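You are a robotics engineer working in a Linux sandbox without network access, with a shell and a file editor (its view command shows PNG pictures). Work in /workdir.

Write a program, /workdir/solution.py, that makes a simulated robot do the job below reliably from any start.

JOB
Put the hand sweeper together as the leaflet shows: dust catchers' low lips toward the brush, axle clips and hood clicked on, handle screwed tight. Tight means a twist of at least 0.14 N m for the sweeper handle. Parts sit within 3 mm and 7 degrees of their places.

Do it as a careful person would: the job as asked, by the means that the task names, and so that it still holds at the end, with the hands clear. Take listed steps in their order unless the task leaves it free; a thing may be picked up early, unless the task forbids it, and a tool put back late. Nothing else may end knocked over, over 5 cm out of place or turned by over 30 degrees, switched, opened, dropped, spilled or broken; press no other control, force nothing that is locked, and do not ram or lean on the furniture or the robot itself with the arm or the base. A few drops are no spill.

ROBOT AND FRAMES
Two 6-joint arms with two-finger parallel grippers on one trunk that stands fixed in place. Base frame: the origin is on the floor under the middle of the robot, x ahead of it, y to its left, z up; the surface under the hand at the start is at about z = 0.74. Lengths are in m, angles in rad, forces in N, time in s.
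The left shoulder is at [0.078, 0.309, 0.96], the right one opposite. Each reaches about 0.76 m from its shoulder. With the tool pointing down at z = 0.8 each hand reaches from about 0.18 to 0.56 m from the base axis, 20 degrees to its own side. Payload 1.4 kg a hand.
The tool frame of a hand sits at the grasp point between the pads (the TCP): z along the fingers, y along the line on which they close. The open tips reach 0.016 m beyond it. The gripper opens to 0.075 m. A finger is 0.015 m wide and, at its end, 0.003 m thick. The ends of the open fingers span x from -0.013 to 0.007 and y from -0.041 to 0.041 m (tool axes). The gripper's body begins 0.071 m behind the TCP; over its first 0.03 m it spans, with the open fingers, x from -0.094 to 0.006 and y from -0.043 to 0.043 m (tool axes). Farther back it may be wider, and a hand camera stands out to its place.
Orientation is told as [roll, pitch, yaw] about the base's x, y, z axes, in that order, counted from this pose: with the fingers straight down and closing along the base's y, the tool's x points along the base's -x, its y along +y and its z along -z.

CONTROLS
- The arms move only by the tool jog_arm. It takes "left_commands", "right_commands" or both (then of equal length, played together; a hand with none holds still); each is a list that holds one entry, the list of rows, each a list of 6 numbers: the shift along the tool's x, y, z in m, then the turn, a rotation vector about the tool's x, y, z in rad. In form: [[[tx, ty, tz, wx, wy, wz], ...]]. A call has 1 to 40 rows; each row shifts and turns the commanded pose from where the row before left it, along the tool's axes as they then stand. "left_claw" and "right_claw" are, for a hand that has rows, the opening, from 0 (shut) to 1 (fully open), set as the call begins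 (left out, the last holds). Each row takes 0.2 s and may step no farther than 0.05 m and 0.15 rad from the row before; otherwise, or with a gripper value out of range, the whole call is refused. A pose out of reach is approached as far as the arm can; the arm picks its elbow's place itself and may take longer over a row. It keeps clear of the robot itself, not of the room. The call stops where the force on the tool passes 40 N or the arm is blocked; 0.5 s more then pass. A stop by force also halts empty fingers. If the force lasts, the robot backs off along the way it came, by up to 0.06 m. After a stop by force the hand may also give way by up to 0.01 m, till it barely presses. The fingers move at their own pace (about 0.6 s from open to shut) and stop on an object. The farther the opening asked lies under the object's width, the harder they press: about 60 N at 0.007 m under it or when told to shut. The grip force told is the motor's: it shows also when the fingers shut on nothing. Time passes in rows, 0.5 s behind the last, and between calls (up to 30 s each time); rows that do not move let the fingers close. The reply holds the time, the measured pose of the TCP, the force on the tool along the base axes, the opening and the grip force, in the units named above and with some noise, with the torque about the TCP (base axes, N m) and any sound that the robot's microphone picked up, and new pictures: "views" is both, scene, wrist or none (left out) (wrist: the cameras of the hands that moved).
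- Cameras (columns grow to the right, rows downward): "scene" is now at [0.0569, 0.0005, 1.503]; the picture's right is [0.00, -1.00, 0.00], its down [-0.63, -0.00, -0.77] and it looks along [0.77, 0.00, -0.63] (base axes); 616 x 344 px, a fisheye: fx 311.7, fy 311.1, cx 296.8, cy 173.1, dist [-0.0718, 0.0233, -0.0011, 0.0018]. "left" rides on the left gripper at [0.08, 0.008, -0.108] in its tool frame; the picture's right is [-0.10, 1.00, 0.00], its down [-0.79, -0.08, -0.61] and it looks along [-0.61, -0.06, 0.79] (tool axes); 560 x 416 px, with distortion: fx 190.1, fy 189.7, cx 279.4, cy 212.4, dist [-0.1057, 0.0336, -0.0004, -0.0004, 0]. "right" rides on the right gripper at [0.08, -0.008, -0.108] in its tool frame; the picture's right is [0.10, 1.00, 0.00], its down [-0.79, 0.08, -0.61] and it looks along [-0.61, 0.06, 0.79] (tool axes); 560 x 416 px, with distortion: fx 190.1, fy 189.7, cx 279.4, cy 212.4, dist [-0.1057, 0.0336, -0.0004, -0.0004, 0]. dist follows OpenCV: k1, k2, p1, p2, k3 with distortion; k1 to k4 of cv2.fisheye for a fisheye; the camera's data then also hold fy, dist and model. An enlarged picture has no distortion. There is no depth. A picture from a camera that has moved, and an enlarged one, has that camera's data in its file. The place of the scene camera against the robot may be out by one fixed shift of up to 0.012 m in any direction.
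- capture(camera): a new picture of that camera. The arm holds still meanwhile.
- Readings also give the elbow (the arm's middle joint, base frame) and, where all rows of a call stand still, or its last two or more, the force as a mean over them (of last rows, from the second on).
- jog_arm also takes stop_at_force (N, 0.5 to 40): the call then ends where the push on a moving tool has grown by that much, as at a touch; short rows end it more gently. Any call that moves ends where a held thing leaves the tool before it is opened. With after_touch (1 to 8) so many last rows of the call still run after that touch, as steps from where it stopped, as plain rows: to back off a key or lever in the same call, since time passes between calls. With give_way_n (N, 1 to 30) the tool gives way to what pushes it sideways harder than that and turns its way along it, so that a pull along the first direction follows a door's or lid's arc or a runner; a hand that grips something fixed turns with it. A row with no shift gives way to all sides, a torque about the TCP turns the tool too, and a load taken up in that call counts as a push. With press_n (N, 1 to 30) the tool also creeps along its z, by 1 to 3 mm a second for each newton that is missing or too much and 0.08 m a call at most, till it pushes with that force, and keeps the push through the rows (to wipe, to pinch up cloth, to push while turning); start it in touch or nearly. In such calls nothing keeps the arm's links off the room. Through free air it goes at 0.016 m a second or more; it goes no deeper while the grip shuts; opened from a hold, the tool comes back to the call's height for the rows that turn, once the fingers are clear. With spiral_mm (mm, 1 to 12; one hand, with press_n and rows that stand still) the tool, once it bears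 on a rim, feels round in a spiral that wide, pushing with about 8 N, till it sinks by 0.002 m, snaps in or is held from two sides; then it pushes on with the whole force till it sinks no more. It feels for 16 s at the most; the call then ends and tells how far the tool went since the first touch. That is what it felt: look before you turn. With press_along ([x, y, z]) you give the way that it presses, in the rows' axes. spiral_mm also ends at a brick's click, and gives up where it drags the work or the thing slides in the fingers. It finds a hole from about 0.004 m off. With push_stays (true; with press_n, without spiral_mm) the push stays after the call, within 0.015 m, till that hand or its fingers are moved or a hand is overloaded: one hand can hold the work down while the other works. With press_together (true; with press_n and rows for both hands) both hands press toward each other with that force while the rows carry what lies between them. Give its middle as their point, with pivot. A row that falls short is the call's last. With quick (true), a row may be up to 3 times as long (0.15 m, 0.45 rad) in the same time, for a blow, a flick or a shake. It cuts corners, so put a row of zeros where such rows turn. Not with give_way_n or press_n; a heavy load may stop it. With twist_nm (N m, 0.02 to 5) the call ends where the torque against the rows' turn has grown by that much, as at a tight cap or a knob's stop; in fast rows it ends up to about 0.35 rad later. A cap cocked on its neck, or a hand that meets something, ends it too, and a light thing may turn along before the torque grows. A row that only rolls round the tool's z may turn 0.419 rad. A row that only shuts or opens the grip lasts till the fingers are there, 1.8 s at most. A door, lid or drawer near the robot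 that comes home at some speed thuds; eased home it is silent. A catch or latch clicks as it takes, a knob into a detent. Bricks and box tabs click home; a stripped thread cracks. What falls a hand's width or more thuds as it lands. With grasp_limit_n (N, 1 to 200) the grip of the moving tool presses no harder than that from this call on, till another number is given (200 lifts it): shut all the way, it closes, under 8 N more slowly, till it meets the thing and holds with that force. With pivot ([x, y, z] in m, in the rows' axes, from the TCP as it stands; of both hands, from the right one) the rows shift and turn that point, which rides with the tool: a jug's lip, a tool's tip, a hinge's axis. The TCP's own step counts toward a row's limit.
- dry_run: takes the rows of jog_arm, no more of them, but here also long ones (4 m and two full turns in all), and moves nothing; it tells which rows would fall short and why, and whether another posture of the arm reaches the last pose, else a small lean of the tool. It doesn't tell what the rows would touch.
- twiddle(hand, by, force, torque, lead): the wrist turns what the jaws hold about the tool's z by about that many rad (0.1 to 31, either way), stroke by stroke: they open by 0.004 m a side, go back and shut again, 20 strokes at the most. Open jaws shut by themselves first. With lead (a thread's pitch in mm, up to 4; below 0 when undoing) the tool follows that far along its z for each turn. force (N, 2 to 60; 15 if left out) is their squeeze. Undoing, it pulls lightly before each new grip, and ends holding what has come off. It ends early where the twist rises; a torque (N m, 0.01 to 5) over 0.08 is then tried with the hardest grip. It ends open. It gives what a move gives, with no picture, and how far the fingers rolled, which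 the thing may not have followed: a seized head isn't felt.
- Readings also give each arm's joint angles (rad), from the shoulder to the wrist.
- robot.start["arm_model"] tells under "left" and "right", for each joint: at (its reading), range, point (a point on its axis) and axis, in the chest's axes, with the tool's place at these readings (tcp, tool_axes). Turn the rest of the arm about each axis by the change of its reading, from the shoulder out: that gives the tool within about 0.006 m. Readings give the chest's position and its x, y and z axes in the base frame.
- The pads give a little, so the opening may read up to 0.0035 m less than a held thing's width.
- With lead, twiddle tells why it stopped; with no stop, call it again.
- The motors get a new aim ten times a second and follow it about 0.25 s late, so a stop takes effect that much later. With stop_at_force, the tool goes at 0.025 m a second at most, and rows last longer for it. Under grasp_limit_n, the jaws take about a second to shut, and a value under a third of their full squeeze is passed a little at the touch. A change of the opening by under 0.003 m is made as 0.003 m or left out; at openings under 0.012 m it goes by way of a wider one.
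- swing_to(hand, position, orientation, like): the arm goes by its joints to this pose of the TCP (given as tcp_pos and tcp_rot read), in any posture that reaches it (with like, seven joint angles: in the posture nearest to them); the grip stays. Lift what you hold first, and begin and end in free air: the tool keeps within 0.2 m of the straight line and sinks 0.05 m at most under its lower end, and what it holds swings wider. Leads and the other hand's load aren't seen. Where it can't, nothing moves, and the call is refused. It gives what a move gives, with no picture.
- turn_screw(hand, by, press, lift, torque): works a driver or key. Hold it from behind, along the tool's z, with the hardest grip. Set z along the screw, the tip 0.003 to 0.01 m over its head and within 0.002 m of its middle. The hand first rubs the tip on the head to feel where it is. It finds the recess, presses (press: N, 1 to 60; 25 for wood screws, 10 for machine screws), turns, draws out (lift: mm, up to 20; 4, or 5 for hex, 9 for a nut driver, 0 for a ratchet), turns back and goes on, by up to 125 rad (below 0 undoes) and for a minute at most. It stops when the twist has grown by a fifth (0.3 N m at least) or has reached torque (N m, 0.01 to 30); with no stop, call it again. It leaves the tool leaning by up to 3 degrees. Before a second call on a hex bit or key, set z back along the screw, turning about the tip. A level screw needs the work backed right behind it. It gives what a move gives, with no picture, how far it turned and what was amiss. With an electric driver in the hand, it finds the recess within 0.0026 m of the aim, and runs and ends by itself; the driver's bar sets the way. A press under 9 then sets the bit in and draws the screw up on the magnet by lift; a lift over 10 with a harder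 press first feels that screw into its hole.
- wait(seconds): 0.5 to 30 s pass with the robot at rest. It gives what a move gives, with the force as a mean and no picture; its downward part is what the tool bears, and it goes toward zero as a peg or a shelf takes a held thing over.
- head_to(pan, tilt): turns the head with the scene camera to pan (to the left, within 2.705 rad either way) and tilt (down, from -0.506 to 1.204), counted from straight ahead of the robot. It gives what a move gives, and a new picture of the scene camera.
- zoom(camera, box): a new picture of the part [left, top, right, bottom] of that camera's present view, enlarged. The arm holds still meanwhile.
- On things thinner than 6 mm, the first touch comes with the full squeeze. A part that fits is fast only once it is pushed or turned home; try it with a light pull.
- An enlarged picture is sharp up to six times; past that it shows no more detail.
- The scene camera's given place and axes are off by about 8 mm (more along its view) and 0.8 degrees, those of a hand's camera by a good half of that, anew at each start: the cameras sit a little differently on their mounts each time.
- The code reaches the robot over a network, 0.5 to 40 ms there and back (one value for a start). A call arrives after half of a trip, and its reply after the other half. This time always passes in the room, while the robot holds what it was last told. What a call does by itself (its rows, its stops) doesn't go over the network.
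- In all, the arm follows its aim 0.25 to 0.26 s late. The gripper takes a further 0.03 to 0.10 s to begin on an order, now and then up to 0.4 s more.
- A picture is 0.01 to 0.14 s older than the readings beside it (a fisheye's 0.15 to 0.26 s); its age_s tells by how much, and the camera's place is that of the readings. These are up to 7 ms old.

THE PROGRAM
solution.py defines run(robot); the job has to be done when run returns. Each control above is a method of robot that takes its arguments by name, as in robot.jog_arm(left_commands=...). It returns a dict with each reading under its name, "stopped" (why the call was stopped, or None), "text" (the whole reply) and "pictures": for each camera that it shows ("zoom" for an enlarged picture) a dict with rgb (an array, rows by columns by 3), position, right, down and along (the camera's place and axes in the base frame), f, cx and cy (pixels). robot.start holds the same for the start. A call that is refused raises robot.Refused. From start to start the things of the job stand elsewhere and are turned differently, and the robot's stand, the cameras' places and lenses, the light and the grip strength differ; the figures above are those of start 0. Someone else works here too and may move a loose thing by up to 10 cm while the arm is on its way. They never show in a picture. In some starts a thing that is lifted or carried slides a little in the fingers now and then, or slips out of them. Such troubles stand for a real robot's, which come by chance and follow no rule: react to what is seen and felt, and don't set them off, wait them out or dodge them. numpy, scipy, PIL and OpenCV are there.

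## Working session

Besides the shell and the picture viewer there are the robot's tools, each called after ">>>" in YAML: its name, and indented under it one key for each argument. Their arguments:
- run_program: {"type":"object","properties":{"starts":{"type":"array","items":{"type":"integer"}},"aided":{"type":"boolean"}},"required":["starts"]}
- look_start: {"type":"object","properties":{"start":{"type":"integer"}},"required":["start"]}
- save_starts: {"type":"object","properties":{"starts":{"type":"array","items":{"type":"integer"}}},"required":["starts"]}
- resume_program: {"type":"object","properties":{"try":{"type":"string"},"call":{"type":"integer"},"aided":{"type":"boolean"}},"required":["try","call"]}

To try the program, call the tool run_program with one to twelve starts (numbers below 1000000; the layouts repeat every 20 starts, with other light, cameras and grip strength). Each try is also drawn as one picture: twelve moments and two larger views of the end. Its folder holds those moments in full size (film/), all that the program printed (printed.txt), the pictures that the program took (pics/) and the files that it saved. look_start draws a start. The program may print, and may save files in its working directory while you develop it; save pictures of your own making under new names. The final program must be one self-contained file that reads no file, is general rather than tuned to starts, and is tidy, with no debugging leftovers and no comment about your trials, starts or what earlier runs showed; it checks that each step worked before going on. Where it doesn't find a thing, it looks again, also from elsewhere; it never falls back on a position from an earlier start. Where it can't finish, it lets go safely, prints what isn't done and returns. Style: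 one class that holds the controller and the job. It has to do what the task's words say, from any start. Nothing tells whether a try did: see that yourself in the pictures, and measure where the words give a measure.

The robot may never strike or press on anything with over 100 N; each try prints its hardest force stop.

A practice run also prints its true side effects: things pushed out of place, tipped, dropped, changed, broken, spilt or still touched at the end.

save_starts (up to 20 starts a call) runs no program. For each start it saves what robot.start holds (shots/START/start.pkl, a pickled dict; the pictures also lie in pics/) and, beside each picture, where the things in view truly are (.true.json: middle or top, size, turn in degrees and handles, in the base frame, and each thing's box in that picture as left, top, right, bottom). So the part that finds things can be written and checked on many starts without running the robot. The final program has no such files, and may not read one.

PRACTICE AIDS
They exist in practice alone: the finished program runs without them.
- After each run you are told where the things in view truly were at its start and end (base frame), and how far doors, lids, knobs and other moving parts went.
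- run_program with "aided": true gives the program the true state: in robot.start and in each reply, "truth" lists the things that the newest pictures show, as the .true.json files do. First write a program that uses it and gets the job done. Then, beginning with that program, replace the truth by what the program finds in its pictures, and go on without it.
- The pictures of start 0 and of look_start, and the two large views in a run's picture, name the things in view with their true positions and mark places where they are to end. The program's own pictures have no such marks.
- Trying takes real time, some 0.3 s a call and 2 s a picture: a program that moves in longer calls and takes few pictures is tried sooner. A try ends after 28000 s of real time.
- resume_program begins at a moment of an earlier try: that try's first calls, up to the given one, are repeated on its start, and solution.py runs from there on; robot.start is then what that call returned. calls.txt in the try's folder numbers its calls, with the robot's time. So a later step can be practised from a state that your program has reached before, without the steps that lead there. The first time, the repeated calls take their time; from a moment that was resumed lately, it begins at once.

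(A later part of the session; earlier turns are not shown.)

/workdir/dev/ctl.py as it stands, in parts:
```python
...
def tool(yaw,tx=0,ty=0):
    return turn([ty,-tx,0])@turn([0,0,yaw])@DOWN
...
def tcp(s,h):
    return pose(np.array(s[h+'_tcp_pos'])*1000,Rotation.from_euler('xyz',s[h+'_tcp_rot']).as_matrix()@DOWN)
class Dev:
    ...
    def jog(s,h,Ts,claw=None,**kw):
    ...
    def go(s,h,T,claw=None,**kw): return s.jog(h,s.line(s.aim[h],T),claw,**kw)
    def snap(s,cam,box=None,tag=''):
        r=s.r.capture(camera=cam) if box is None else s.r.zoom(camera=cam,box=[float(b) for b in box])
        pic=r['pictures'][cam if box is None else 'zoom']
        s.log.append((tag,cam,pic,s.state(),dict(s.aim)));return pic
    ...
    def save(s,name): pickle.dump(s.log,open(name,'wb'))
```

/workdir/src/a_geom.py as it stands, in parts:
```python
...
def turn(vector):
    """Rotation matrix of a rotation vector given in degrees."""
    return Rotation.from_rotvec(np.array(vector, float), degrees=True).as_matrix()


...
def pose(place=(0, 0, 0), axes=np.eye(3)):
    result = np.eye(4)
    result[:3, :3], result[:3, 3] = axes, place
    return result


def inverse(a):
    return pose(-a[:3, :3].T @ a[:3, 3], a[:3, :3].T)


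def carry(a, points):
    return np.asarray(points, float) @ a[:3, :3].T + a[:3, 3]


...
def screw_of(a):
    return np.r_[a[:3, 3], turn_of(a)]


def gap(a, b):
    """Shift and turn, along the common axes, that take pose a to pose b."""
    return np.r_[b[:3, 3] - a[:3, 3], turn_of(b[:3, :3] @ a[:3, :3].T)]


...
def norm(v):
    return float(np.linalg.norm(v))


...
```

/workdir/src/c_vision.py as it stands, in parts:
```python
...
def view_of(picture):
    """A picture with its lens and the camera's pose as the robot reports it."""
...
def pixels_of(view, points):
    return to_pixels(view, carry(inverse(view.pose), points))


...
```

```bash
cd /workdir; cat dev/env.py dev/pmodel.py dev/ctl.py; cat dev/P2.json | head -c 3000; cat dev/mont.py
```

```text
import pickle,time,sys,json,os
import numpy as np
for f in('src/a_geom.py','src/c_vision.py','dev/pmodel.py','dev/ctl.py'):exec(open('/workdir/'+f).read())
np.set_printoptions(precision=2,suppress=True,linewidth=190)
P0=dict(bt=9,fh=28,fx=76,fy=110,ew=72,ow=102,iw1=86.5,iw0=76.5,nx=36,nw=3.2,nc=4.8,nd=19,ncz=25.5,ond=107,
 pegx=58,pegy=81.5,pegr=2.4,pegr2=1.0,pegz=31.5,pegt=34,gx=25,gw=4.5,gy=71.5,gz=28,gs=2,gs2=3.2,gcz=25,gd=10,flx=29.5,flz=3,
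 nbx0=77,nbx1=85,nby0=80,nby1=100,nbz=10,sbx0=50,sbx1=70,sby0=111,sby1=119,
 wr=20,wr2=18,ww=6,ww2=4,whr=14,whw=6.5,war=2.5,wal=12,wz=20.5,cx=9,cy0=7,cy1=12,cz=22.5,cn=3.5,cnz=18,
 rr=18.5,rl=70,rar=2.5,ral=84.5,rcr=8,rcl=75.5,rz=20.5,rcx=9,rcy0=77,rcy1=82,rcz=22.5,
 kbx0=-68,kbx1=-2,kby=80,kbz=14,kl=75.5,kt=1.5,kz0=2,kz1=26,kz2=38,ktl=16,ksz=18,
 cl=68,cw=5,cz0=11,cz1=17,cz2=33,ctl=15,ctw=3,csx=9,csy0=50,csy1=70,csz=11,chx=58,chr=2.7,
 hbx=20,hbz=20,hr=13.5,hz0=62,hz1=133,hr1=8,hsr=8,
 ox=79.5,oy=113.5,oz=36,obr=14,obz=56,ohr=7,
 dl=75,dw=20.5,dh=24,dlip=10,dt=2,dfw=2,dfx=16,dfz=46,dfl=2,
 wx=-110,rx=-120,ry=-265,k1=-55,k2=-15,ky=-265,c1=35,c2=85,cy=-245,hx=125,hy=-365,fxo=40)
def build(p):
    p=SimpleNamespace(**p);S={}
    pm=(1,-1)
    f=[]
    for s in pm:
        f.append(box((s*p.ew,s*p.fx),(-p.fy,p.fy),(0,p.fh),GREY))
        f.append(box((s*p.flx,s*p.ew),(-p.iw0,p.iw0),(0,p.flz),GREY))
        f.append(box((-p.ew,p.ew),(s*p.ond,s*p.fy),(0,p.fh),GREY))
        for ys,ns in(((s*p.iw0,s*p.iw1),(-p.nx,0,p.nx)),((s*p.ow,s*p.ond),(-p.nx,p.nx))):
            f.append(box((-p.ew,p.ew),ys,(0,p.nd),GREY))
            st=[None]+list(ns)+[None]
            for a,b in zip(st,st[1:]):
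                a0,a1=(-p.ew,-p.ew) if a is None else (a+p.nw,a+p.nc)
                b0,b1=(p.ew,p.ew) if b is None else (b-p.nw,b-p.nc)
                f.append(prism([(a0,p.nd),(b0,p.nd),(b0,p.ncz),(b1,p.fh),(a1,p.fh),(a0,p.ncz)],ys,GREY))
        for t in pm:
            f.append(rod(2,(t*p.pegx,s*p.pegy,0),(p.fh,p.pegz),p.pegr,GREY,12))
            f.append(rod(2,(t*p.pegx,s*p.pegy,0),(p.pegz,p.pegt),(p.pegr,p.pegr2),GREY,12))
            f.append(box(around(t*p.gx,p.gw),(s*p.gy,s*p.iw0),(0,p.gd),GREY))
            for u in pm:
                f.append(prism([(t*p.gx+u*a,z) for a,z in((p.gw,p.gd),(p.gs,p.gd),(p.gs,p.gcz),(p.gs2,p.gz),(p.gw,p.gz))],(s*p.gy,s*p.iw0),GREY))
    S['frame']=shape(f)
    b=[box((-160,160),(-410,410),(-p.bt,0),WOOD),box((-200,400),(-520,600),(-30,-p.bt),TABLE,False)]
    for s in pm:
        for t in pm:
            b.append(box((p.fxo+t*p.nbx0,p.fxo+t*p.nbx1),(s*p.nby0,s*p.nby1),(0,p.nbz),WOOD))
            b.append(box((p.fxo+t*p.sbx0,p.fxo+t*p.sbx1),(s*p.sby0,s*p.sby1),(0,p.nbz),WOOD))
        for x,y,cx,y0,y1,cz in[(p.wx,y,p.cx,p.cy0,p.cy1,p.cz) for y in(-90,-30,30,90)]+[(p.rx,p.ry,p.rcx,p.rcy0,p.rcy1,p.rcz)]:
            b.append(box(around(x,cx),(y+s*y0,y+s*y1),(0,p.cnz),WOOD))
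            for t in pm:b.append(box((x+t*p.cn,x+t*cx),(y+s*y0,y+s*y1),(p.cnz,cz),WOOD))
        for x in(p.c1,p.c2): b.append(box(around(x,p.csx),(p.cy+s*p.csy0,p.cy+s*p.csy1),(0,p.csz),WOOD))
    b.append(box((p.kbx0,p.kbx1),around(p.ky,p.kby),(0,p.kbz),WOOD))
    b.append(box(around(p.hx,p.hbx),around(p.hy,p.hbx),(0,p.hbz),WOOD))
    S['board']=shape(b)
    O=(0,0,0)
    S['wheel']=shape([rod(1,O,(-p.ww2,p.ww2),p.wr,BLACK),rod(1,O,(p.ww2,p.ww),(p.wr,p.wr2),BLACK),rod(1,O,(-p.ww2,-p.ww),(p.wr,p.wr2),BLACK),rod(1,O,(-p.whw,p.whw),p.whr,WHITE),rod(1,O,(-p.wal,p.wal),p.war,STEEL,12)])
    S['roller']=shape([rod(1,O,(-p.rl,p.rl),p.rr,BLACK),rod(1,O,(-p.rcl,p.rcl),p.rcr,BLACK),rod(1,O,(-p.ral,p.ral),p.rar,STEEL,12)])
    S['comb']=shape([box((-p.kt,p.kt),(-p.kl,p.kl),(p.ksz,p.kz1),BLUE),box((-p.kt,p.kt),(-p.ktl,p.ktl),(p.kz1,p.kz2),BLUE),box((-1,1),(-70,70),(p.kz0,p.ksz),BLACK,False)])
    S['clip']=shape([box((-p.cw,p.cw),(-p.cl,p.cl),(p.cz0,p.cz1),YELLOW),box((-p.ctw,p.ctw),(-p.ctl,p.ctl),(p.cz1,p.cz2),YELLOW)]+[rod(2,(0,s*p.chx,0),(p.cz1-1,p.cz1+.02),p.chr,BLACK,12) for s in pm])
    S['handle']=shape([rod(2,O,(p.hz0,p.hz1),p.hr,BLACK),rod(2,O,(p.hz1,138),(p.hr,p.hr1),BLACK),rod(2,O,(p.hbz,p.hz0),p.hsr,STEEL)])
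    S['hood']=shape([box((-p.ox,p.ox),(-p.oy,p.oy),(0,p.oz),RED),rod(2,O,(p.oz,p.obz),p.obr,BLACK)])
    S['catcher']=shape([box((-p.dw,p.dw),(-p.dl,p.dl),(0,p.dfl),WHITE),box((-p.dw,p.dt-p.dw),(-p.dl,p.dl),(0,p.dh),WHITE),box((p.dw-p.dt,p.dw),(-p.dl,p.dl),(0,p.dlip),WHITE),box((-p.dfx,p.dfx),(-p.dfw,p.dfw),(0,p.dfz),WHITE)]+[box((-p.dw,p.dw),(s*p.dl,s*(p.dl-p.dt)),(0,p.dh),WHITE) for s in pm])
    B=[(S['board'],pose()),(S['frame'],pose((p.fxo,0,0)))]+[(S['wheel'],pose((p.wx,y,p.wz))) for y in(-90,-30,30,90)]+[(S['roller'],pose((p.rx,p.ry,p.rz)))]
    B+=[(S['comb'],pose((x,p.ky,0))) for x in(p.k1,p.k2)]+[(S['clip'],pose((x,p.cy,0))) for x in(p.c1,p.c2)]+[(S['handle'],pose((p.hx,p.hy,0))),(S['hood'],pose((72,275,0))),(S['catcher'],pose((-50,275,0))),(S['catcher'],pose((-151,262,0),turn((0,0,-22))))]
    return B
def draw(view,bodies,others=(),sc=2,spacing=3):
    s=edge_samples(view,bodies,others,spacing,most=6000)
    im=(255*(view.rgb/255)**.75).astype(np.uint8)
    im=cv2.resize(im,None,fx=sc,fy=sc,interpolation=cv2.INTER_CUBIC)
    for u in s.pixels: cv2.circle(im,tuple(((u+.5)*sc*16-8).astype(int)),8,(0,255,0),-1,cv2.LINE_8,4)
    return im[:,:,::-1]
def rough_hand(w=75):
    s=[box((-94,6),(-50,50),(-200,-62),UNKNOWN,False)]
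    for k in(1,-1):
        s.append(loft([(-5,k*(w/2-3),20),(12,k*(w/2-3),20),(12,k*(w/2+7),20),(-5,k*(w/2+7),20)],[(-50,k*(w/2-3),-62),(10,k*(w/2-3),-62),(10,k*(w/2+40),-62),(-50,k*(w/2+40),-62)],UNKNOWN,drawn=False))
    return shape(s)
def tcp(s,h):
    return pose(np.array(s[h+'_tcp_pos'])*1000,Rotation.from_euler('xyz',s[h+'_tcp_rot']).as_matrix()@np.diag([-1.,1,-1]))
import pickle
DOWN=np.diag([-1.,1,-1])
def tool(yaw,tx=0,ty=0):
    return turn([ty,-tx,0])@turn([0,0,yaw])@DOWN
def joints(hand,T):
    sg=1 if hand=='left' else -1;R=T[:3,:3]
    W=T[:3,3]-166.1*R[:,2]-44.5*R[:,0]-np.array([60,300*sg,960])
    az=math.atan2(W[1],W[0]);u=np.array([math.cos(az),math.sin(az),0]);n=np.array([-u[1],u[0],0])
    z=R[:,2];a=math.atan2(z@u,z[2])%(2*math.pi)
    side=math.asin(np.clip(z@n,-1,1))
    r=W@u-20-74*math.sin(a);hh=W[2]-74*math.cos(a)
    L=math.hypot(r,hh);l1,l2=264,252.2
    e=math.acos(np.clip((L*L-l1*l1-l2*l2)/(2*l1*l2),-1,1))
    q2=math.atan2(r,hh)-math.atan2(l2*math.sin(e),l1+l2*math.cos(e));q4=e+0.24;q5=a-q2-q4
    ax6=np.array([-math.cos(a)*u[0],-math.cos(a)*u[1],math.sin(a)])
    return np.array([az,q2,q4,q5,side,math.atan2(-R[:,1]@ax6,-R[:,0]@ax6)]),L
def forward(hand,q):
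    sg=1 if hand=='left' else -1;d=np.degrees(q)
    T=pose((60,300*sg,960),turn(Z*d[0]))@pose((20,0,0),turn(Y*d[1]))@pose((0,0,264),turn(Y*(d[2]-13.751)))@pose((0,0,252.2),turn(Y*(d[3]+13.751)))
    T=T@pose((0,0,74),turn(-X*d[4]))@pose((0,0,166.1),turn(-Z*d[5]))@pose((44.5,0,0))
    return T
def tcp(s,h):
    return pose(np.array(s[h+'_tcp_pos'])*1000,Rotation.from_euler('xyz',s[h+'_tcp_rot']).as_matrix()@DOWN)
class Dev:
    def __init__(s,robot):
        s.r=robot;s.last=robot.start;s.log=[];s.aim={h:tcp(s.last,h) for h in('left','right')}
    def state(s): return {k:v for k,v in s.last.items() if k not in('pictures',)}
    def jog(s,h,Ts,claw=None,**kw):
        for k in range(0,len(Ts),40):
            rows=[]
            for T in Ts[k:k+40]:
                x=screw_of(inverse(s.aim[h])@T);s.aim[h]=T;rows.append(list(x[:3]/1000)+list(np.radians(x[3:])))
            a={h+'_commands':[rows]}
            if claw is not None:a[h+'_claw']=claw
            s.last=s.r.jog_arm(**a,**kw)
            if s.last['stopped']:
                print('STOP',s.last['stopped']);s.aim[h]=tcp(s.last,h);break
        return s.last
    def line(s,A,B,step=30,ang=7):
        g=gap(A,B);n=max(1,int(np.ceil(max(norm(g[:3])/step,norm(g[3:])/ang))))
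        return [pose(A[:3,3]+g[:3]*i/n,turn(g[3:]*i/n)@A[:3,:3]) for i in range(1,n+1)]
    def go(s,h,T,claw=None,**kw): return s.jog(h,s.line(s.aim[h],T),claw,**kw)
    def snap(s,cam,box=None,tag=''):
        r=s.r.capture(camera=cam) if box is None else s.r.zoom(camera=cam,box=[float(b) for b in box])
        pic=r['pictures'][cam if box is None else 'zoom']
        s.log.append((tag,cam,pic,s.state(),dict(s.aim)));return pic
    def rec(s,tag): s.log.append((tag,None,None,s.state(),dict(s.aim)))
    def save(s,name): pickle.dump(s.log,open(name,'wb'))
{"bt": 9, "fh": 28.06863841016827, "fx": 76, "fy": 110, "ew": 72.10878736357924, "ow": 101.96940423657836, "iw1": 86.11490046676204, "iw0": 75.95882173442396, "nx": 36.037201615248975, "nw": 3.388377927971228, "nc": 4.964358783130044, "nd": 17.85985285049848, "ncz": 26.04663963840476, "ond": 106.97034978534045, "pegx": 58.06711858988984, "pegy": 81.0232364375786, "pegr": 2.3686999041845835, "pegr2": 1.2043052350686736, "pegz": 31.84104366514348, "pegt": 34.61394940424621, "gx": 25.034996943865487, "gw": 4.573076316741039, "gy": 70.96771453955354, "gz": 28.148297635717608, "gs": 1.784549516264818, "gs2": 2.923289400558868, "gcz": 26.030819567998137, "gd": 15.970938864472712, "flx": 30.044107502696527, "flz": 4.089098597464332, "nbx0": 76.93064025786747, "nbx1": 86.34499887529452, "nby0": 85.282068682001, "nby1": 106.70008096885385, "nbz": 9.658257796138512, "sbx0": 51.35401495428386, "sbx1": 72.75575913222256, "sby0": 110.68154403191423, "sby1": 120.23919121657714, "wr": 20.01930812638306, "wr2": 18.067036561048756, "ww": 5.986551329419092, "ww2": 3.986190307820999, "whr": 14.555815329417667, "whw": 6.597974167501183, "war": 3.231764098193466, "wal": 12.664412967249998, "wz": 20.41134396695405, "cx": 9.719090878736658,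 "cy0": 7.464576381269097, "cy1": 13.578795195564489, "cz": 22.565941422397685, "cn": 5.325206809846656, "cnz": 17.494771691919208, "rr": 18.58122527952317, "rl": 66.06498440259512, "rar": 3.3955248017876882, "ral": 83.87910917688362, "rcr": 7.055900901974654, "rcl": 75.5, "rz": 20.045097552487672, "rcx": 9.763148400398794, "rcy0": 76.04606215809875, "rcy1": 82.23138718952382, "rcz": 22.734766851022723, "kbx0": -67.99888058729755, "kbx1": -2.2046339740197447, "kby": 85.22099758410225, "kbz": 9.729692678764726, "kl": 75.51501696236926, "kt": 1.4343228259328213, "kz0": 2, "kz1": 19.881286960438025, "kz2": 37.826316748244984, "ktl": 15.786295989270892, "ksz": 8.214468143319563, "cl": 68.1368988531139, "cw": 4.885514123526013, "cz0": 7.849410182818485, "cz1": 13.680446901130775, "cz2": 32.4112294705635, "ctl": 15.763236302136695, "ctw": 2.690024227902371, "csx": 11.726523699536331, "csy0": 45.45391724100626, "csy1": 65.96772526349177, "csz": 7.248113706306131, "chx": 58.1848947568052, "chr": 2.816934039901166, "hbx": 20.15356308626707, "hbz": 15.708860693593557, "hr": 13.351871668595821, "hz0": 57.29887286315145, "hz1": 132.14139685127634, "hr1": 9.84748404739937, "hsr": 8.120754106489494, "ox": 79.36839425859935, "oy": 113.3065671220533, "oz": 36.562568032035486, "obr": 14.002262851597232, "obz": 56.6415608233753, "ohr": 6.9999999998418465, "dl": 74.86510916772103, "dw": 20.338547550259534, "dh": 22.08654731108426, "dlip": 6.718997968560288, "dt": 2.3320710717102227, "dfw": 2.298553924973305, "dfx": 17.397209725445467, "dfz": 45.889002697424075, "dfl": 1.999999999841846, "wx": -110.51060739614591, "rx": -120.58504932232091, "ry": -265.36958333534756, "k1": -55.1092249824913, "k2": -15.051169490948928, "ky": -265.4937074313838, "c1": 35.import sys
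from PIL import Image
out=sys.argv[1];cols=int(sys.argv[2]);sc=float(sys.argv[3]);ims=[Image.open(f).convert('RGB') for f in sys.argv[4:]]
ims=[i.resize((int(i.width*sc),int(i.height*sc)),Image.LANCZOS) for i in ims]
w=max(i.width for i in ims);h=max(i.height for i in ims)
W=Image.new('RGB',(w*cols,h*((len(ims)+cols-1)//cols)))
for j,i in enumerate(ims):W.paste(i,((j%cols)*w,(j//cols)*h))
W.save(out)
```

View /workdir/start0/pics/000_scene.png

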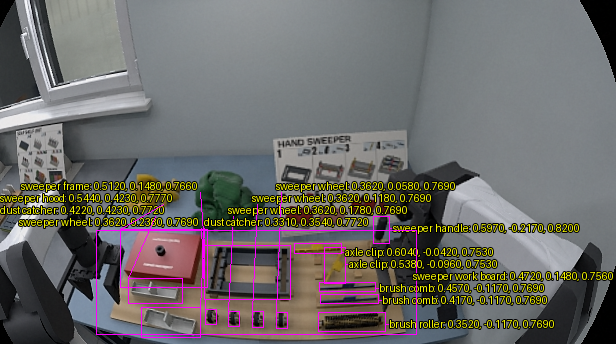

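```bash
cd /workdir; cat dev/e3.py; ls runs/006_start0 runs/006_start0/pics | head -150 | tr '\n' ' '; cat runs/006_start0/calls.txt | tail -50; python -c "
import json;d=json.load(open('shots/0/pics/000_scene.true.json'));print(json.dumps(d)[:3500])"; ls shots/0 shots/0/pics
```

```text
def run(robot):
    d=Dev(robot);rng=np.random.default_rng(1)
    d.go('right',pose((280,-280,980),tool(0)))
    r=robot.head_to(pan=0.25,tilt=1.0);sv=view_of(r['pictures']['scene'])
    def zs(p,w,tag):
        u,v=pixels_of(sv,np.array([p],float))[0];d.snap('scene',[u-w/2,v-w/2,u+w/2,v+w/2],tag)
    zs((560,-70,760),103,'clips')
    T=pose((470,148,840),tool(0,10));d.go('left',T);q0=joints('left',T)[0]
    print(gap(T,forward('left',q0)))
    # steps in joint space
    for k in range(24):
        q=q0+rng.uniform(-1,1,6)*0.015
        d.jog('left',[forward('left',q)]);d.rec('step')
        if k<10:d.snap('left',[130,10,430,232],'stepcam')
    for k in range(12):
        q=q0+rng.uniform(-1,1,6)*0.015
        d.jog('left',[forward('left',q+a*np.ones(6)*np.array([1,-1,1,1,1,1])) for a in(0.014,0.014,-0.01,-0.01,0.007,0.007,-0.004,-0.004,0.002,0,0)]);d.rec('dither')
        if k<6:d.snap('left',[130,10,430,232],'dithercam')
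    for k in range(12):
        d.jog('left',[forward('left',q0+0.002*(k+1))]);d.rec('ramp')
    for k in range(12):
        d.jog('left',[forward('left',q0+0.024-0.002*(k+1))]);d.rec('rampback')
    robot.wait(seconds=5);d.jog('left',[d.aim['left']]);d.rec('wait')
    # fingers
    for h,T in(('left',pose((330,100,850),tool(0,0))),):
        d.go(h,T)
        for c in(1,0.5,0.15,0):
            d.jog(h,[T]*4,claw=c);d.snap(h,None,'fing');d.snap(h,[150,170,430,378],'fing');d.snap(h,[220,170,340,260],'fing')
    d.jog('left',[T]*4,claw=.4)
    d.go('right',pose((330,-30,850),tool(90,0)))
    for yaw in(0,-45,-90,60):
        d.go('left',pose((340,110,850),tool(yaw,0)))
        d.snap('left',None,'side');p=d.snap('right',None,'side');u,v=pixels_of(view_of(p),np.array([[340,110,880.]]))[0]
        d.snap('right',[u-80,v-60,u+80,v+60],'side');zs((340,110,900),130,'side')
    d.save('e3.pkl')
runs/006_start0: calls.txt e3.pkl film film.png pics printed.txt solution.py  runs/006_start0/pics: 000_left.json 000_left.png 000_right.json 000_right.png 000_scene.json 000_scene.png 002_scene.json 002_scene.png 003_zoom.json 003_zoom.png 006_zoom.json 006_zoom.png 008_zoom.json 008_zoom.png 011_zoom.json 011_zoom.png 013_zoom.json 013_zoom.png 015_zoom.json 015_zoom.png 017_zoom.json 017_zoom.png 019_zoom.json 019_zoom.png 021_zoom.json 021_zoom.png 023_zoom.json 023_zoom.png 026_zoom.json 026_zoom.png 044_zoom.json 044_zoom.png 047_zoom.json 047_zoom.png 049_zoom.json 049_zoom.png 052_zoom.json 052_zoom.png 054_zoom.json 054_zoom.png 057_zoom.json 057_zoom.png 099_left.json 099_left.png 100_zoom.json 100_zoom.png 101_zoom.json 101_zoom.png 104_left.json 104_left.png 105_zoom.json 105_zoom.png 106_zoom.json 106_zoom.png 108_left.json 108_left.png 109_zoom.json 109_zoom.png 110_zoom.json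 110_zoom.png 112_left.json 112_left.png 113_zoom.json 113_zoom.png 114_zoom.json 114_zoom.png 119_left.json 119_left.png 120_right.json 120_right.png 121_zoom.json 121_zoom.png 122_zoom.json 122_zoom.png 124_left.json 124_left.png 125_right.json 125_right.png 126_zoom.json 126_zoom.png 127_zoom.json 127_zoom.png 129_left.json 129_left.png 130_right.json 130_right.png 131_zoom.json 131_zoom.png 132_zoom.json 132_zoom.png 135_left.json 135_left.png 136_right.json 136_right.png 137_zoom.json 137_zoom.png 138_zoom.json 138_zoom.png 72 67.8 s jog_arm
73 68.5 s jog_arm
74 69.3 s jog_arm
75 70.0 s jog_arm
76 70.7 s jog_arm
77 71.4 s jog_arm
78 72.1 s jog_arm
79 72.8 s jog_arm
80 73.6 s jog_arm
81 79.1 s wait
82 79.8 s jog_arm
83 81.4 s jog_arm
84 82.7 s jog_arm
85 82.8 s capture
86 82.8 s zoom
87 82.8 s zoom
88 84.3 s jog_arm
89 84.3 s capture
90 84.3 s zoom
91 84.4 s zoom
92 85.9 s jog_arm
93 85.9 s capture
94 85.9 s zoom
95 86.0 s zoom
96 87.5 s jog_arm
97 87.5 s capture
98 87.5 s zoom
99 87.5 s zoom
100 89.0 s jog_arm
101 92.0 s jog_arm
102 92.7 s jog_arm
103 92.7 s capture
104 92.7 s capture
105 92.7 s zoom
106 92.8 s zoom
107 93.7 s jog_arm
108 93.7 s capture
109 93.7 s capture
110 93.7 s zoom
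111 93.8 s zoom
112 94.5 s jog_arm
113 94.5 s capture
114 94.5 s capture
115 94.5 s zoom
116 94.6 s zoom
117 98.1 s jog_arm
118 98.1 s capture
119 98.1 s capture
120 98.1 s zoom
121 98.2 s zoom
{"time_s": 0.0, "things": [{"name": "brush roller", "centre": [0.352, -0.117, 0.769], "size": [0.037, 0.037, 0.169], "yaw": 0.0, "tilt": 90, "foot_top_z": [0.748, 0.791], "box": [318, 312, 385, 331]}, {"name": "sweeper wheel", "centre": [0.362, 0.238, 0.769], "size": [0.04, 0.04, 0.024], "yaw": 0.0, "tilt": 90, "foot_top_z": [0.747, 0.792], "box": [205, 309, 216, 324]}, {"name": "sweeper wheel", "centre": [0.362, 0.178, 0.769], "size": [0.04, 0.04, 0.024], "yaw": 0.0, "tilt": 90, "foot_top_z": [0.747, 0.792], "box": [228, 311, 239, 326]}, {"name": "sweeper wheel", "centre": [0.362, 0.118, 0.769], "size": [0.04, 0.04, 0.024], "yaw": 0.0, "tilt": 90, "foot_top_z": [0.747, 0.792], "box": [252, 311, 263, 327]}, {"name": "sweeper wheel", "centre": [0.362, 0.058, 0.769], "size": [0.04, 0.04, 0.024], "yaw": 0.0, "tilt": 90, "foot_top_z": [0.747, 0.792], "box": [276, 312, 287, 328]}, {"name": "brush comb", "centre": [0.417, -0.117, 0.769], "size": [0.151, 0.003, 0.036], "yaw": -90.0, "tilt": 0, "foot_top_z": [0.751, 0.787], "box": [320, 294, 378, 303]}, {"name": "brush comb", "centre": [0.457, -0.117, 0.769], "size": [0.151, 0.003, 0.036], "yaw": -90.0, "tilt": 0, "foot_top_z": [0.751, 0.787], "box": [319, 282, 375, 291]}, {"name": "dust catcher", "centre": [0.331, 0.354, 0.772], "size": [0.15, 0.041, 0.046], "yaw": 84.0, "tilt": 0, "foot_top_z": [0.749, 0.795], "box": [141, 307, 200, 337]}, {"name": "dust catcher", "centre": [0.422, 0.423, 0.772], "size": [0.15, 0.041, 0.046], "yaw": -90.0, "tilt": 0, "foot_top_z": [0.749, 0.795], "box": [128, 278, 182, 303]}, {"name": "axle clip", "centre":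 [0.538, -0.096, 0.753], "size": [0.01, 0.136, 0.028], "yaw": -118.0, "tilt": 96, "foot_top_z": [0.747, 0.76], "box": [324, 247, 345, 283]}, {"name": "axle clip", "centre": [0.604, -0.042, 0.753], "size": [0.01, 0.136, 0.028], "yaw": 2.0, "tilt": 96, "foot_top_z": [0.747, 0.76], "box": [294, 243, 341, 253]}, {"name": "sweeper hood", "centre": [0.544, 0.423, 0.777], "size": [0.227, 0.159, 0.056], "yaw": -90.0, "tilt": 0, "foot_top_z": [0.749, 0.805], "box": [120, 229, 207, 287]}, {"name": "sweeper handle", "centre": [0.597, -0.217, 0.82], "size": [0.027, 0.027, 0.134], "yaw": -90.0, "tilt": 0, "foot_top_z": [0.753, 0.887], "box": [373, 216, 389, 243]}, {"name": "sweeper work board", "centre": [0.472, 0.148, 0.756], "size": [0.82, 0.32, 0.032], "yaw": -90.0, "tilt": 0, "foot_top_z": [0.74, 0.771], "box": [96, 230, 416, 334]}, {"name": "sweeper frame", "centre": [0.512, 0.148, 0.766], "size": [0.22, 0.152, 0.034], "yaw": -90.0, "tilt": 0, "foot_top_z": [0.749, 0.783], "box": [204, 245, 290, 299]}]}
shots/0:
pics
start.pkl

shots/0/pics:
000_left.json
000_left.png
000_left.true.json
000_right.json
000_right.png
000_right.true.json
000_scene.json
000_scene.png
000_scene.true.json
```

```bash
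cd /workdir; cat > /tmp/t1.py <<'E'
exec(open('dev/env.py').read())
L=pickle.load(open('runs/006_start0/e3.pkl','rb'))
from PIL import Image
ims=[]
for i in range(78,90):
    p=L[i][2];im=(255*(p['rgb']/255)**.6).astype(np.uint8);Image.fromarray(im).save(f'/tmp/f{i}.png')
    print(i,L[i][3]['left_gripper_width'],p['f'],p['cx'],p['cy'],p['rgb'].shape,screw_of(inverse(tcp(L[i][3],'left'))@view_of(p).told))
E
python /tmp/t1.py; python dev/mont.py /tmp/m.png 3 1 /tmp/f78.png /tmp/f79.png /tmp/f80.png /tmp/f81.png /tmp/f82.png /tmp/f83.png /tmp/f84.png /tmp/f85.png /tmp/f86.png /tmp/f87.png /tmp/f88.png /tmp/f89.png
```

```text
Traceback (most recent call last):
  File "/tmp/t1.py", line 7, in <module>
    print(i,L[i][3]['left_gripper_width'],p['f'],p['cx'],p['cy'],p['rgb'].shape,screw_of(inverse(tcp(L[i][3],'left'))@view_of(p).told))
            ~~~~~~~^^^^^^^^^^^^^^^^^^^^^^
KeyError: 'left_gripper_width'
Traceback (most recent call last):
  File "/workdir/dev/mont.py", line 3, in <module>
    out=sys.argv[1];cols=int(sys.argv[2]);sc=float(sys.argv[3]);ims=[Image.open(f).convert('RGB') for f in sys.argv[4:]]
                                                                     ~~~~~~~~~~^^^
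FileNotFoundError: [Errno 2] No such file or directory: '/tmp/f79.png'
```

View /tmp/m.png

```text
The path /tmp/m.png does not exist. Please provide a valid path.
```

```bash
cd /workdir; cat > /tmp/t1.py <<'E'
exec(open('dev/env.py').read())
L=pickle.load(open('runs/006_start0/e3.pkl','rb'))
from PIL import Image
ims=[]
for i in range(78,90):
    st=L[78+(i-78)//3*3][3]
    p=L[i][2];im=(255*(p['rgb']/255)**.6).astype(np.uint8);Image.fromarray(im).save(f'/tmp/f{i}.png')
    print(i,st.get('left_gripper_width'),p['f'],p['cx'],p['cy'],p['rgb'].shape,p.get('age_s'),list(st.keys()) if i==78 else '')
print(L[0][3].keys(),L[5][3].keys())
E
python /tmp/t1.py; python dev/mont.py /tmp/m.png 3 1 /tmp/f78.png /tmp/f79.png /tmp/f80.png /tmp/f81.png /tmp/f82.png /tmp/f83.png /tmp/f84.png /tmp/f85.png /tmp/f86.png /tmp/f87.png /tmp/f88.png /tmp/f89.png
```

```text
78 None 190.1 279.4 212.4 (416, 560, 3) 0.024 ['stopped', 'text', 'taken', 'truth']
79 None 347.0 258.3 82.5 (414, 560, 3) 0.044 
80 None 857.4 276.9 194.7 (414, 560, 3) 0.031 
81 None 190.1 279.4 212.4 (416, 560, 3) 0.042 
82 None 347.0 258.3 82.5 (414, 560, 3) 0.028 
83 None 857.4 276.9 194.7 (414, 560, 3) 0.015 
84 None 190.1 279.4 212.4 (416, 560, 3) 0.026 
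85 None 347.0 258.3 82.5 (414, 560, 3) 0.046 
86 None 857.4 276.9 194.7 (414, 560, 3) 0.033 
87 None 190.1 279.4 212.4 (416, 560, 3) 0.044 
88 None 347.0 258.3 82.5 (414, 560, 3) 0.021 
89 None 857.4 276.9 194.7 (414, 560, 3) 0.041 
dict_keys(['stopped', 'text', '5.37 times; it has an f, cx and cy of its own', 'truth']) dict_keys(['stopped', 'text', 'time_s', 'left_tcp_pos', 'left_tcp_rot', 'left_ft_force', 'left_wrist_torque', 'left_gripper_width', 'left_finger_force', 'left_joint angles', 'left_elbow', 'right_tcp_pos', 'right_tcp_rot', 'right_ft_force', 'right_wrist_torque', 'right_gripper_width', 'right_finger_force', 'right_joint angles', 'right_elbow', "left joints allow a turn about the tool's z of", 'chest position', 'chest axes', 'head pan, tilt', 'truth'])
```

View /tmp/m.png

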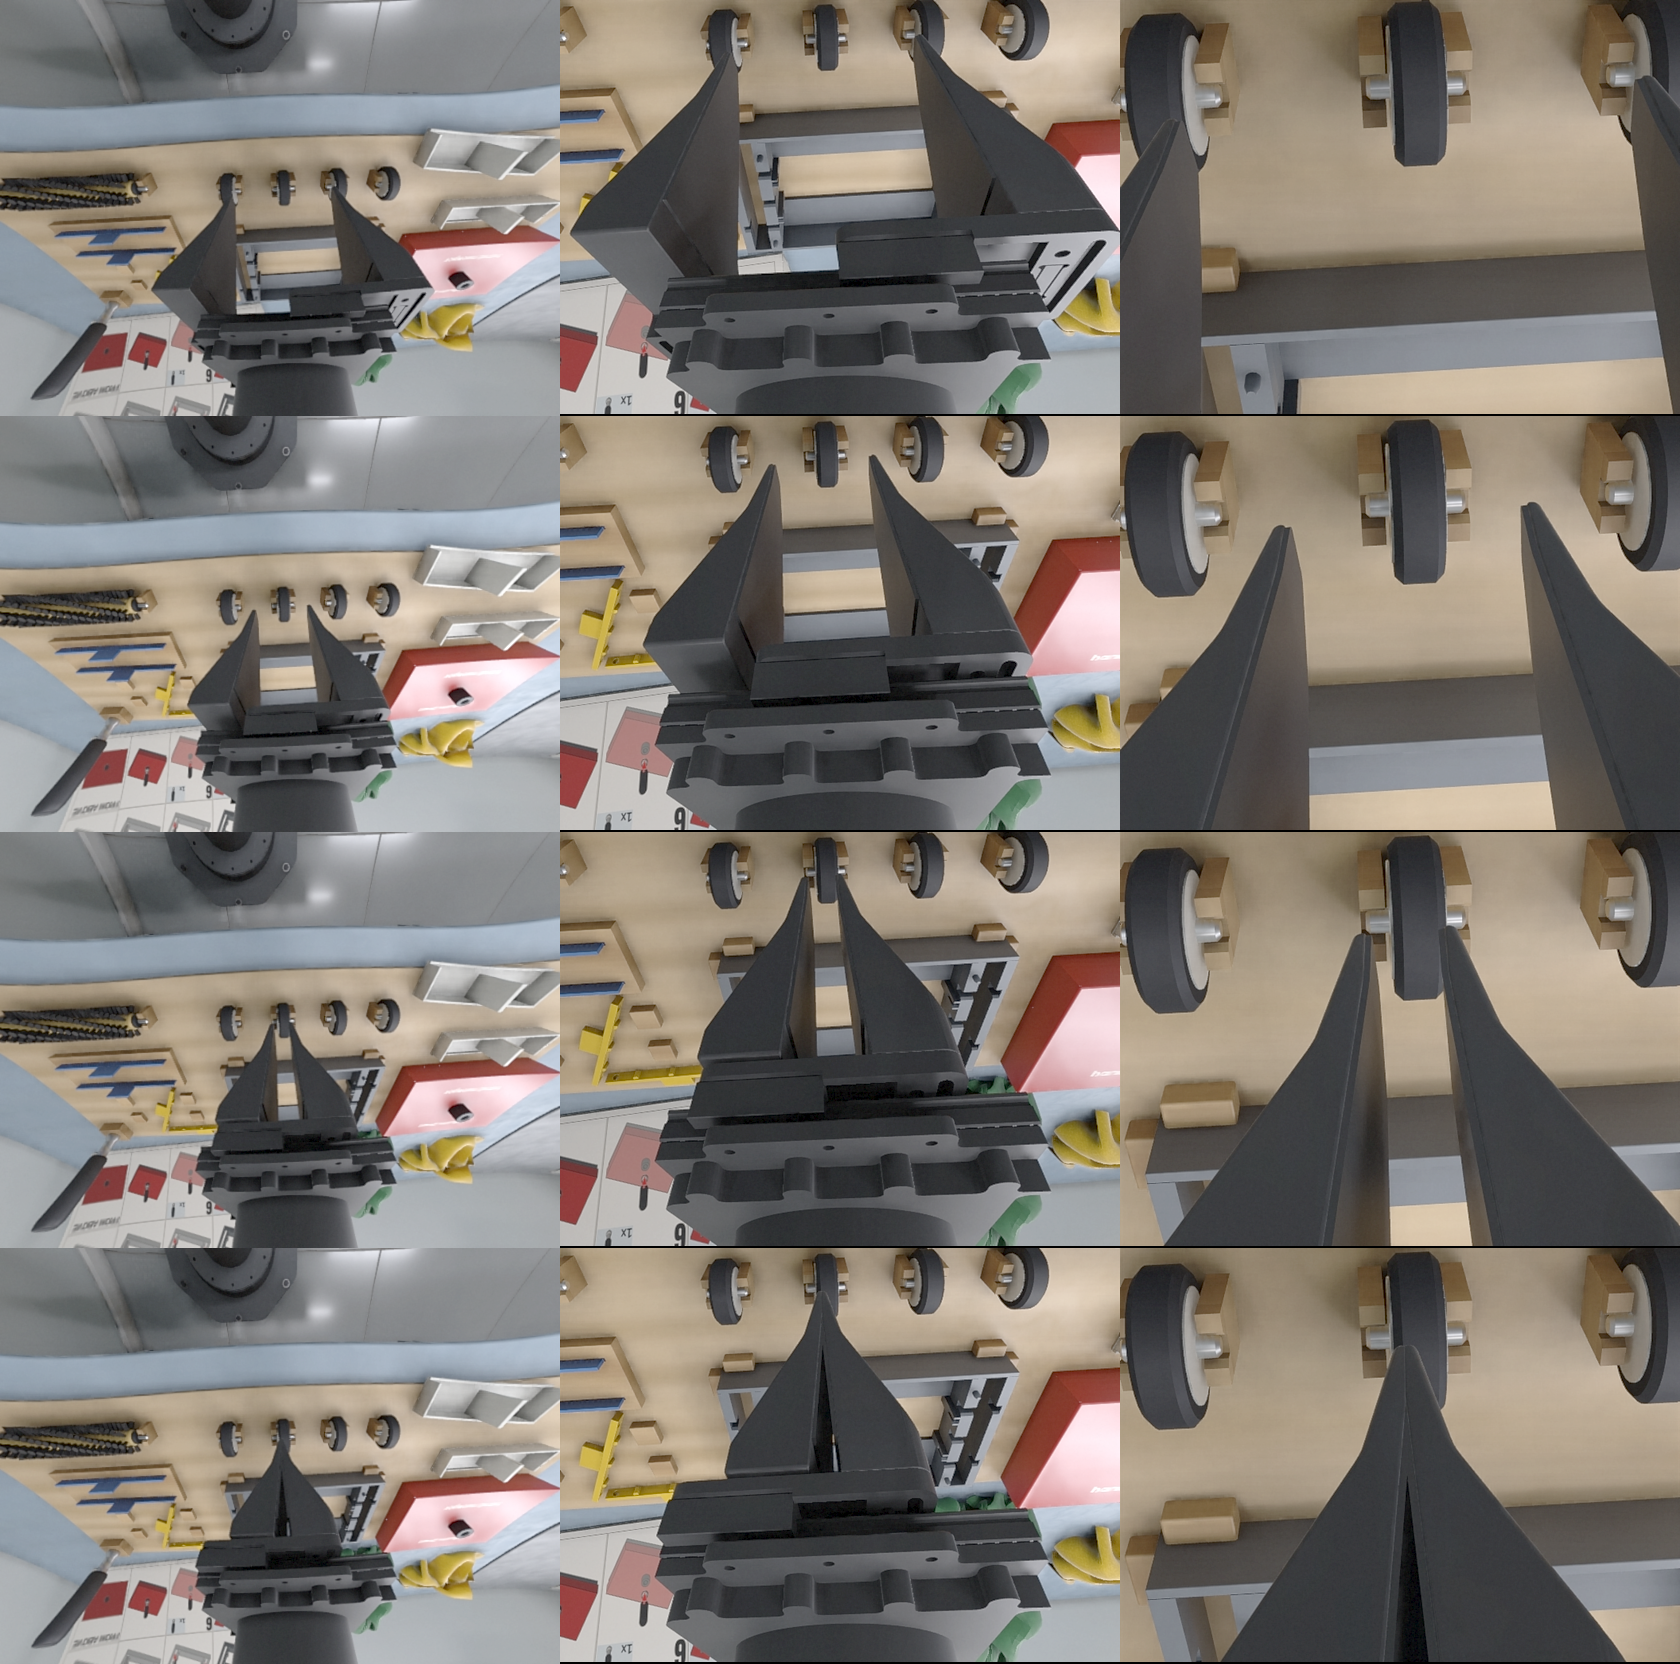

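```bash
cd /workdir; cat > /tmp/t2.py <<'E'
import json,math
for s in range(20):
    d=json.load(open(f'shots/{s}/pics/000_scene.true.json'))['things']
    b=[t for t in d if t['name']=='sweeper work board'][0]['centre']
    out=f'{s:2d} B{b[0]*1000:.0f},{b[1]*1000:.0f}'
    for t in d:
        if t['name']=='axle clip':
            x,y,z=[c*1000 for c in t['centre']]
            out+=f" | ({x:.0f},{y:4.0f},{z:.0f}) rel({x-b[0]*1000:4.0f},{y-b[1]*1000:4.0f}) y{t['yaw']:4.0f} t{t['tilt']:3d} DR{math.hypot(x-60,y+300):.0f} DL{math.hypot(x-60,y-300):.0f}"
    print(out)
E
python /tmp/t2.py
cat > dev/e4.py <<'E'
def run(robot):
    d=Dev(robot)
    d.go('right',pose((280,-280,980),tool(0)))
    r=robot.head_to(pan=0.15,tilt=0.9);sv=view_of(r['pictures']['scene'])
    def zs(p,w,tag):
        u,v=pixels_of(sv,np.array([p],float))[0];d.snap('scene',[u-w/2,v-w/2,u+w/2,v+w/2],tag)
    def short(): print([l for l in d.last['text'].split('\n') if ':' not in l or 'short' in l or 'allow' in l][:6])
    R0=turn([0,0,-35])@tool(0,95)
    for k,(roll,claw) in enumerate(((0,.5),(60,.5),(110,.0),(-60,1),(-110,.0))):
        T=pose((520,0,1000),R0@turn([0,0,roll]))
        d.go('left',T,claw=claw);d.jog('left',[T]*2)
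        if k==0:print(d.last['text'])
        short();print(gap(T,tcp(d.last,'left')))
        zs(carry(T,[-20,0,-90]),150,'hand');zs(carry(T,[-10,0,-20]),103,'tips');d.snap('left',[150,170,430,378],'fing')
    T=pose((400,200,950),tool(0,20));d.go('left',T,claw=.3);short()
    for y in(120,60,30,10,0):
        T=pose((400,y,900),turn([-45,0,0])@tool(0,20));d.go('left',T,claw=.3);short();print('L',y,gap(T,tcp(d.last,'left')))
    for y in(-150,-100,-60,-30,-10,0):
        T=pose((440,y,895),turn([45,0,0])@tool(0,20));d.go('right',T,claw=.08);short();print('R',y,gap(T,tcp(d.last,'right')))
        if norm(gap(T,tcp(d.last,'right'))[:3])>20:print(d.last['text']);break
    zs((420,0,930),150,'both');d.snap('left',None,'both');d.snap('right',None,'both')
    d.save('e4.pkl')
E
cat src/a_geom.py src/c_vision.py dev/ctl.py dev/e4.py > solution.py
```

```text
 0 B472,148 | (538, -96,753) rel(  66,-244) y-118 t 96 DR520 DL621 | (604, -42,753) rel( 132,-190) y   2 t 96 DR602 DL643
 1 B472,148 | (507, -97,768) rel(  35,-245) y   0 t  0 DR491 DL598 | (557, -97,768) rel(  85,-245) y   0 t  0 DR537 DL636Traceback (most recent call last):
  File "/tmp/t2.py", line 4, in <module>
    b=[t for t in d if t['name']=='sweeper work board'][0]['centre']
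      ~~~~~~~~~~~~~~~~~~~~~~~~~~~~~~~~~~~~~~~~~~~~~~~~~^^^
IndexError: list index out of range
```

>>> run_program:
  starts: [0]

```text
start 0: the program ran to its end; ended at 38 s after 42 calls; force stops 0; side effects: none; picture: runs/007_start0/film.png
truly, at the start (base frame, m): brush roller middle [0.352, -0.117, 0.769], turned 0.0 degrees; sweeper wheel middle [0.362, 0.238, 0.769], turned 0.0 degrees; sweeper wheel middle [0.362, 0.178, 0.769], turned 0.0 degrees; sweeper wheel middle [0.362, 0.118, 0.769], turned 0.0 degrees; sweeper wheel middle [0.362, 0.058, 0.769], turned 0.0 degrees; brush comb middle [0.417, -0.117, 0.769], turned -90.0 degrees; brush comb middle [0.457, -0.117, 0.769], turned -90.0 degrees; dust catcher middle [0.331, 0.354, 0.772], turned 84.0 degrees; dust catcher middle [0.422, 0.423, 0.772], turned -90.0 degrees; axle clip middle [0.538, -0.096, 0.753], turned -118.0 degrees; axle clip middle [0.604, -0.042, 0.753], turned 2.0 degrees; sweeper hood middle [0.544, 0.423, 0.777], turned -90.0 degrees; sweeper handle middle [0.597, -0.217, 0.82], turned -90.0 degrees; sweeper work board middle [0.472, 0.148, 0.756], turned -90.0 degrees; sweeper frame middle [0.512, 0.148, 0.766], turned -90.0 degrees
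truly, at the end (base frame, m): brush roller middle [0.352, -0.117, 0.769], turned 0.0 degrees; sweeper wheel middle [0.362, 0.238, 0.769], turned 0.0 degrees; sweeper wheel middle [0.362, 0.178, 0.769], turned 0.0 degrees; sweeper wheel middle [0.362, 0.118, 0.769], turned 0.0 degrees; sweeper wheel middle [0.362, 0.058, 0.769], turned 0.0 degrees; brush comb middle [0.417, -0.117, 0.769], turned -90.0 degrees; brush comb middle [0.457, -0.117, 0.769], turned -90.0 degrees; dust catcher middle [0.331, 0.354, 0.772], turned 84.0 degrees; dust catcher middle [0.422, 0.423, 0.772], turned -90.0 degrees; axle clip middle [0.538, -0.096, 0.753], turned -118.0 degrees; axle clip middle [0.604, -0.042, 0.753], turned 2.0 degrees; sweeper hood middle [0.544, 0.423, 0.777], turned -90.0 degrees; sweeper handle middle [0.597, -0.217, 0.82], turned -90.0 degrees; sweeper work board middle [0.472, 0.148, 0.756], turned -90.0 degrees; sweeper frame middle [0.512, 0.148, 0.766], turned -90.0 degrees; hand sweeper leaflet middle [0.777, -0.131, 0.873], turned -82.0 degrees
 0.96]
chest axes: [[1.0, 0.0, 0.0], [0.0, 1.0, 0.0], [0.0, 0.0, 1.0]]
head pan, tilt: [0.152, 0.901]
["left joints allow a turn about the tool's z of: [1.92, -1.92]"]
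[-2.2         4.         -1.5         0.06828942  0.77526231  0.08992366]
["left joints allow a turn about the tool's z of: [0.873, -2.967]"]
[ 0.9         1.          2.3        -0.30059293 -0.04984447 -0.16054094]
["left joints allow a turn about the tool's z of: [0.0, -3.84]"]
[-0.5         0.1         1.5        -0.12817414  0.18920262 -0.0857489 ]
["left joints allow a turn about the tool's z of: [2.967, -0.873]"]
[-1.9         0.6        -1.3         0.69372162  0.17610999  0.00286797]
["left joints allow a turn about the tool's z of: [3.84, 0.0]"]
[-1.1         0.9        -0.9         0.74163358  0.16255534  0.01152464]
["left joints allow a turn about the tool's z of: [2.443, -1.745]"]
["left joints allow a turn about the tool's z of: [2.618, -1.571]"]
L 120 [ 2.6        -0.4         3.7         0.73529008 -0.9791841  -0.10125003]
["left joints allow a turn about the tool's z of: [2.793, -1.396]"]
L 60 [-5.          3.3        -1.9         0.24684791  0.49234236 -0.24951748]
["left joints allow a turn about the tool's z of: [2.967, -1.222]"]
L 30 [-3.8         4.         -1.8         0.19509346  0.24296991 -0.16173896]
["left joints allow a turn about the tool's z of: [2.967, -1.222]"]
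L 10 [-3.6         3.6        -1.          0.22351023  0.13170078 -0.27608142]
["left joints allow a turn about the tool's z of: [2.967, -1.222]"]
L 0 [-3.5         3.4        -1.3         0.33128939  0.1591006  -0.24843789]
["right joints allow a turn about the tool's z of: [1.571, -2.618]"]
R -150 [ 2.7        -3.4         6.1        -0.67196645 -1.17219461 -0.04236102]
["right joints allow a turn about the tool's z of: [1.396, -2.618]"]
R -100 [ 0.9        -1.2         6.5         0.41272807 -0.74096427  0.20043225]
["right joints allow a turn about the tool's z of: [1.396, -2.793]"]
R -60 [-3.2        -3.1        -0.3         0.10298967  0.28510978  0.11594809]
["right joints allow a turn about the tool's z of: [1.222, -2.793]"]
R -30 [-3.3        -3.6         0.8         0.21050975  0.25769127  0.25795978]
["right joints allow a turn about the tool's z of: [1.222, -2.967]"]
R -10 [-3.6        -3.5         0.8         0.08852868  0.22969832  0.23055403]
["right joints allow a turn about the tool's z of: [1.222, -2.967]"]
R 0 [-4.2        -3.7         0.8         0.08852868  0.22969832  0.23055403]
```

```bash
cd /workdir; head -c 2500 runs/007_start0/printed.txt; cat > /tmp/t1.py <<'E'
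exec(open('dev/env.py').read())
L=pickle.load(open('runs/007_start0/e4.pkl','rb'))
from PIL import Image
for i,l in enumerate(L):
    p=l[2];im=(255*(p['rgb']/255)**.6).astype(np.uint8);Image.fromarray(im).save(f'/tmp/g{i:02d}.png');print(i,l[0],l[1])
E
python /tmp/t1.py|tr '\n' ';'; python dev/mont.py /tmp/m.png 3 0.9 /tmp/g00.png /tmp/g03.png /tmp/g06.png /tmp/g09.png /tmp/g12.png /tmp/g15.png /tmp/g16.png /tmp/g17.png
```

```text
time_s: 7.3
left_tcp_pos: [0.5178, 0.004, 0.9985]
left_tcp_rot: [-3.052, -1.495, 2.443]
left_ft_force: [-0.9, 2.0, 1.5]
left_mean force: [-2.57, 2.22, 1.3]
left_wrist_torque: [-0.03, 0.08, -0.01]
left_gripper_width: 0.0378
left_finger_force: 0.1
left_joint angles: [0.559, 0.405, 0.0, 2.19, -1.098, 1.52, 0.01]
left_elbow: [0.1648, 0.234, 1.203]
right_tcp_pos: [0.2802, -0.2782, 0.9804]
right_tcp_rot: [0.002, 0.01, -0.002]
right_ft_force: [3.0, 0.0, 0.7]
right_mean force: [1.96, 0.47, 0.97]
right_wrist_torque: [0.05, 0.03, 0.01]
right_gripper_width: 0.0749
right_finger_force: 0.0
right_joint angles: [0.08, -0.017, 0.0, 1.843, 1.326, 1.567, 0.082]
right_elbow: [0.075, -0.299, 1.224]
left joints allow a turn about the tool's z of: [1.92, -1.92]
chest position: [-0.0, 0.0001, 0.96]
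chest axes: [[1.0, 0.0, 0.0], [0.0, 1.0, 0.0], [0.0, 0.0, 1.0]]
head pan, tilt: [0.152, 0.901]
["left joints allow a turn about the tool's z of: [1.92, -1.92]"]
[-2.2         4.         -1.5         0.06828942  0.77526231  0.08992366]
["left joints allow a turn about the tool's z of: [0.873, -2.967]"]
[ 0.9         1.          2.3        -0.30059293 -0.04984447 -0.16054094]
["left joints allow a turn about the tool's z of: [0.0, -3.84]"]
[-0.5         0.1         1.5        -0.12817414  0.18920262 -0.0857489 ]
["left joints allow a turn about the tool's z of: [2.967, -0.873]"]
[-1.9         0.6        -1.3         0.69372162  0.17610999  0.00286797]
["left joints allow a turn about the tool's z of: [3.84, 0.0]"]
[-1.1         0.9        -0.9         0.74163358  0.16255534  0.01152464]
["left joints allow a turn about the tool's z of: [2.443, -1.745]"]
["left joints allow a turn about the tool's z of: [2.618, -1.571]"]
L 120 [ 2.6        -0.4         3.7         0.73529008 -0.9791841  -0.10125003]
["left joints allow a turn about the tool's z of: [2.793, -1.396]"]
L 60 [-5.          3.3        -1.9         0.24684791  0.49234236 -0.24951748]
["left joints allow a turn about the tool's z of: [2.967, -1.222]"]
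L 30 [-3.8         4.         -1.8         0.19509346  0.24296991 -0.16173896]
["left joints allow a turn about the tool's z of: [2.967, -1.222]"]
L 10 [-3.6         3.6        -1.          0.22351023  0.13170078 -0.27608142]
["left joints allow a turn about the tool's z of: [2.967, -1.222]"]
L 0 [-3.5         3.4        -1.3         0.33128939  0.1591006  -0.24843789]
["right joints allow a turn about the tool's z of: [1.571, -2.618]"]
R -150 [ 2.7        -3.4         6.1        -0 hand scene;1 tips scene;2 fing left;3 hand scene;4 tips scene;5 fing left;6 hand scene;7 tips scene;8 fing left;9 hand scene;10 tips scene;11 fing left;12 hand scene;13 tips scene;14 fing left;15 both scene;16 both left;17 both right;
```

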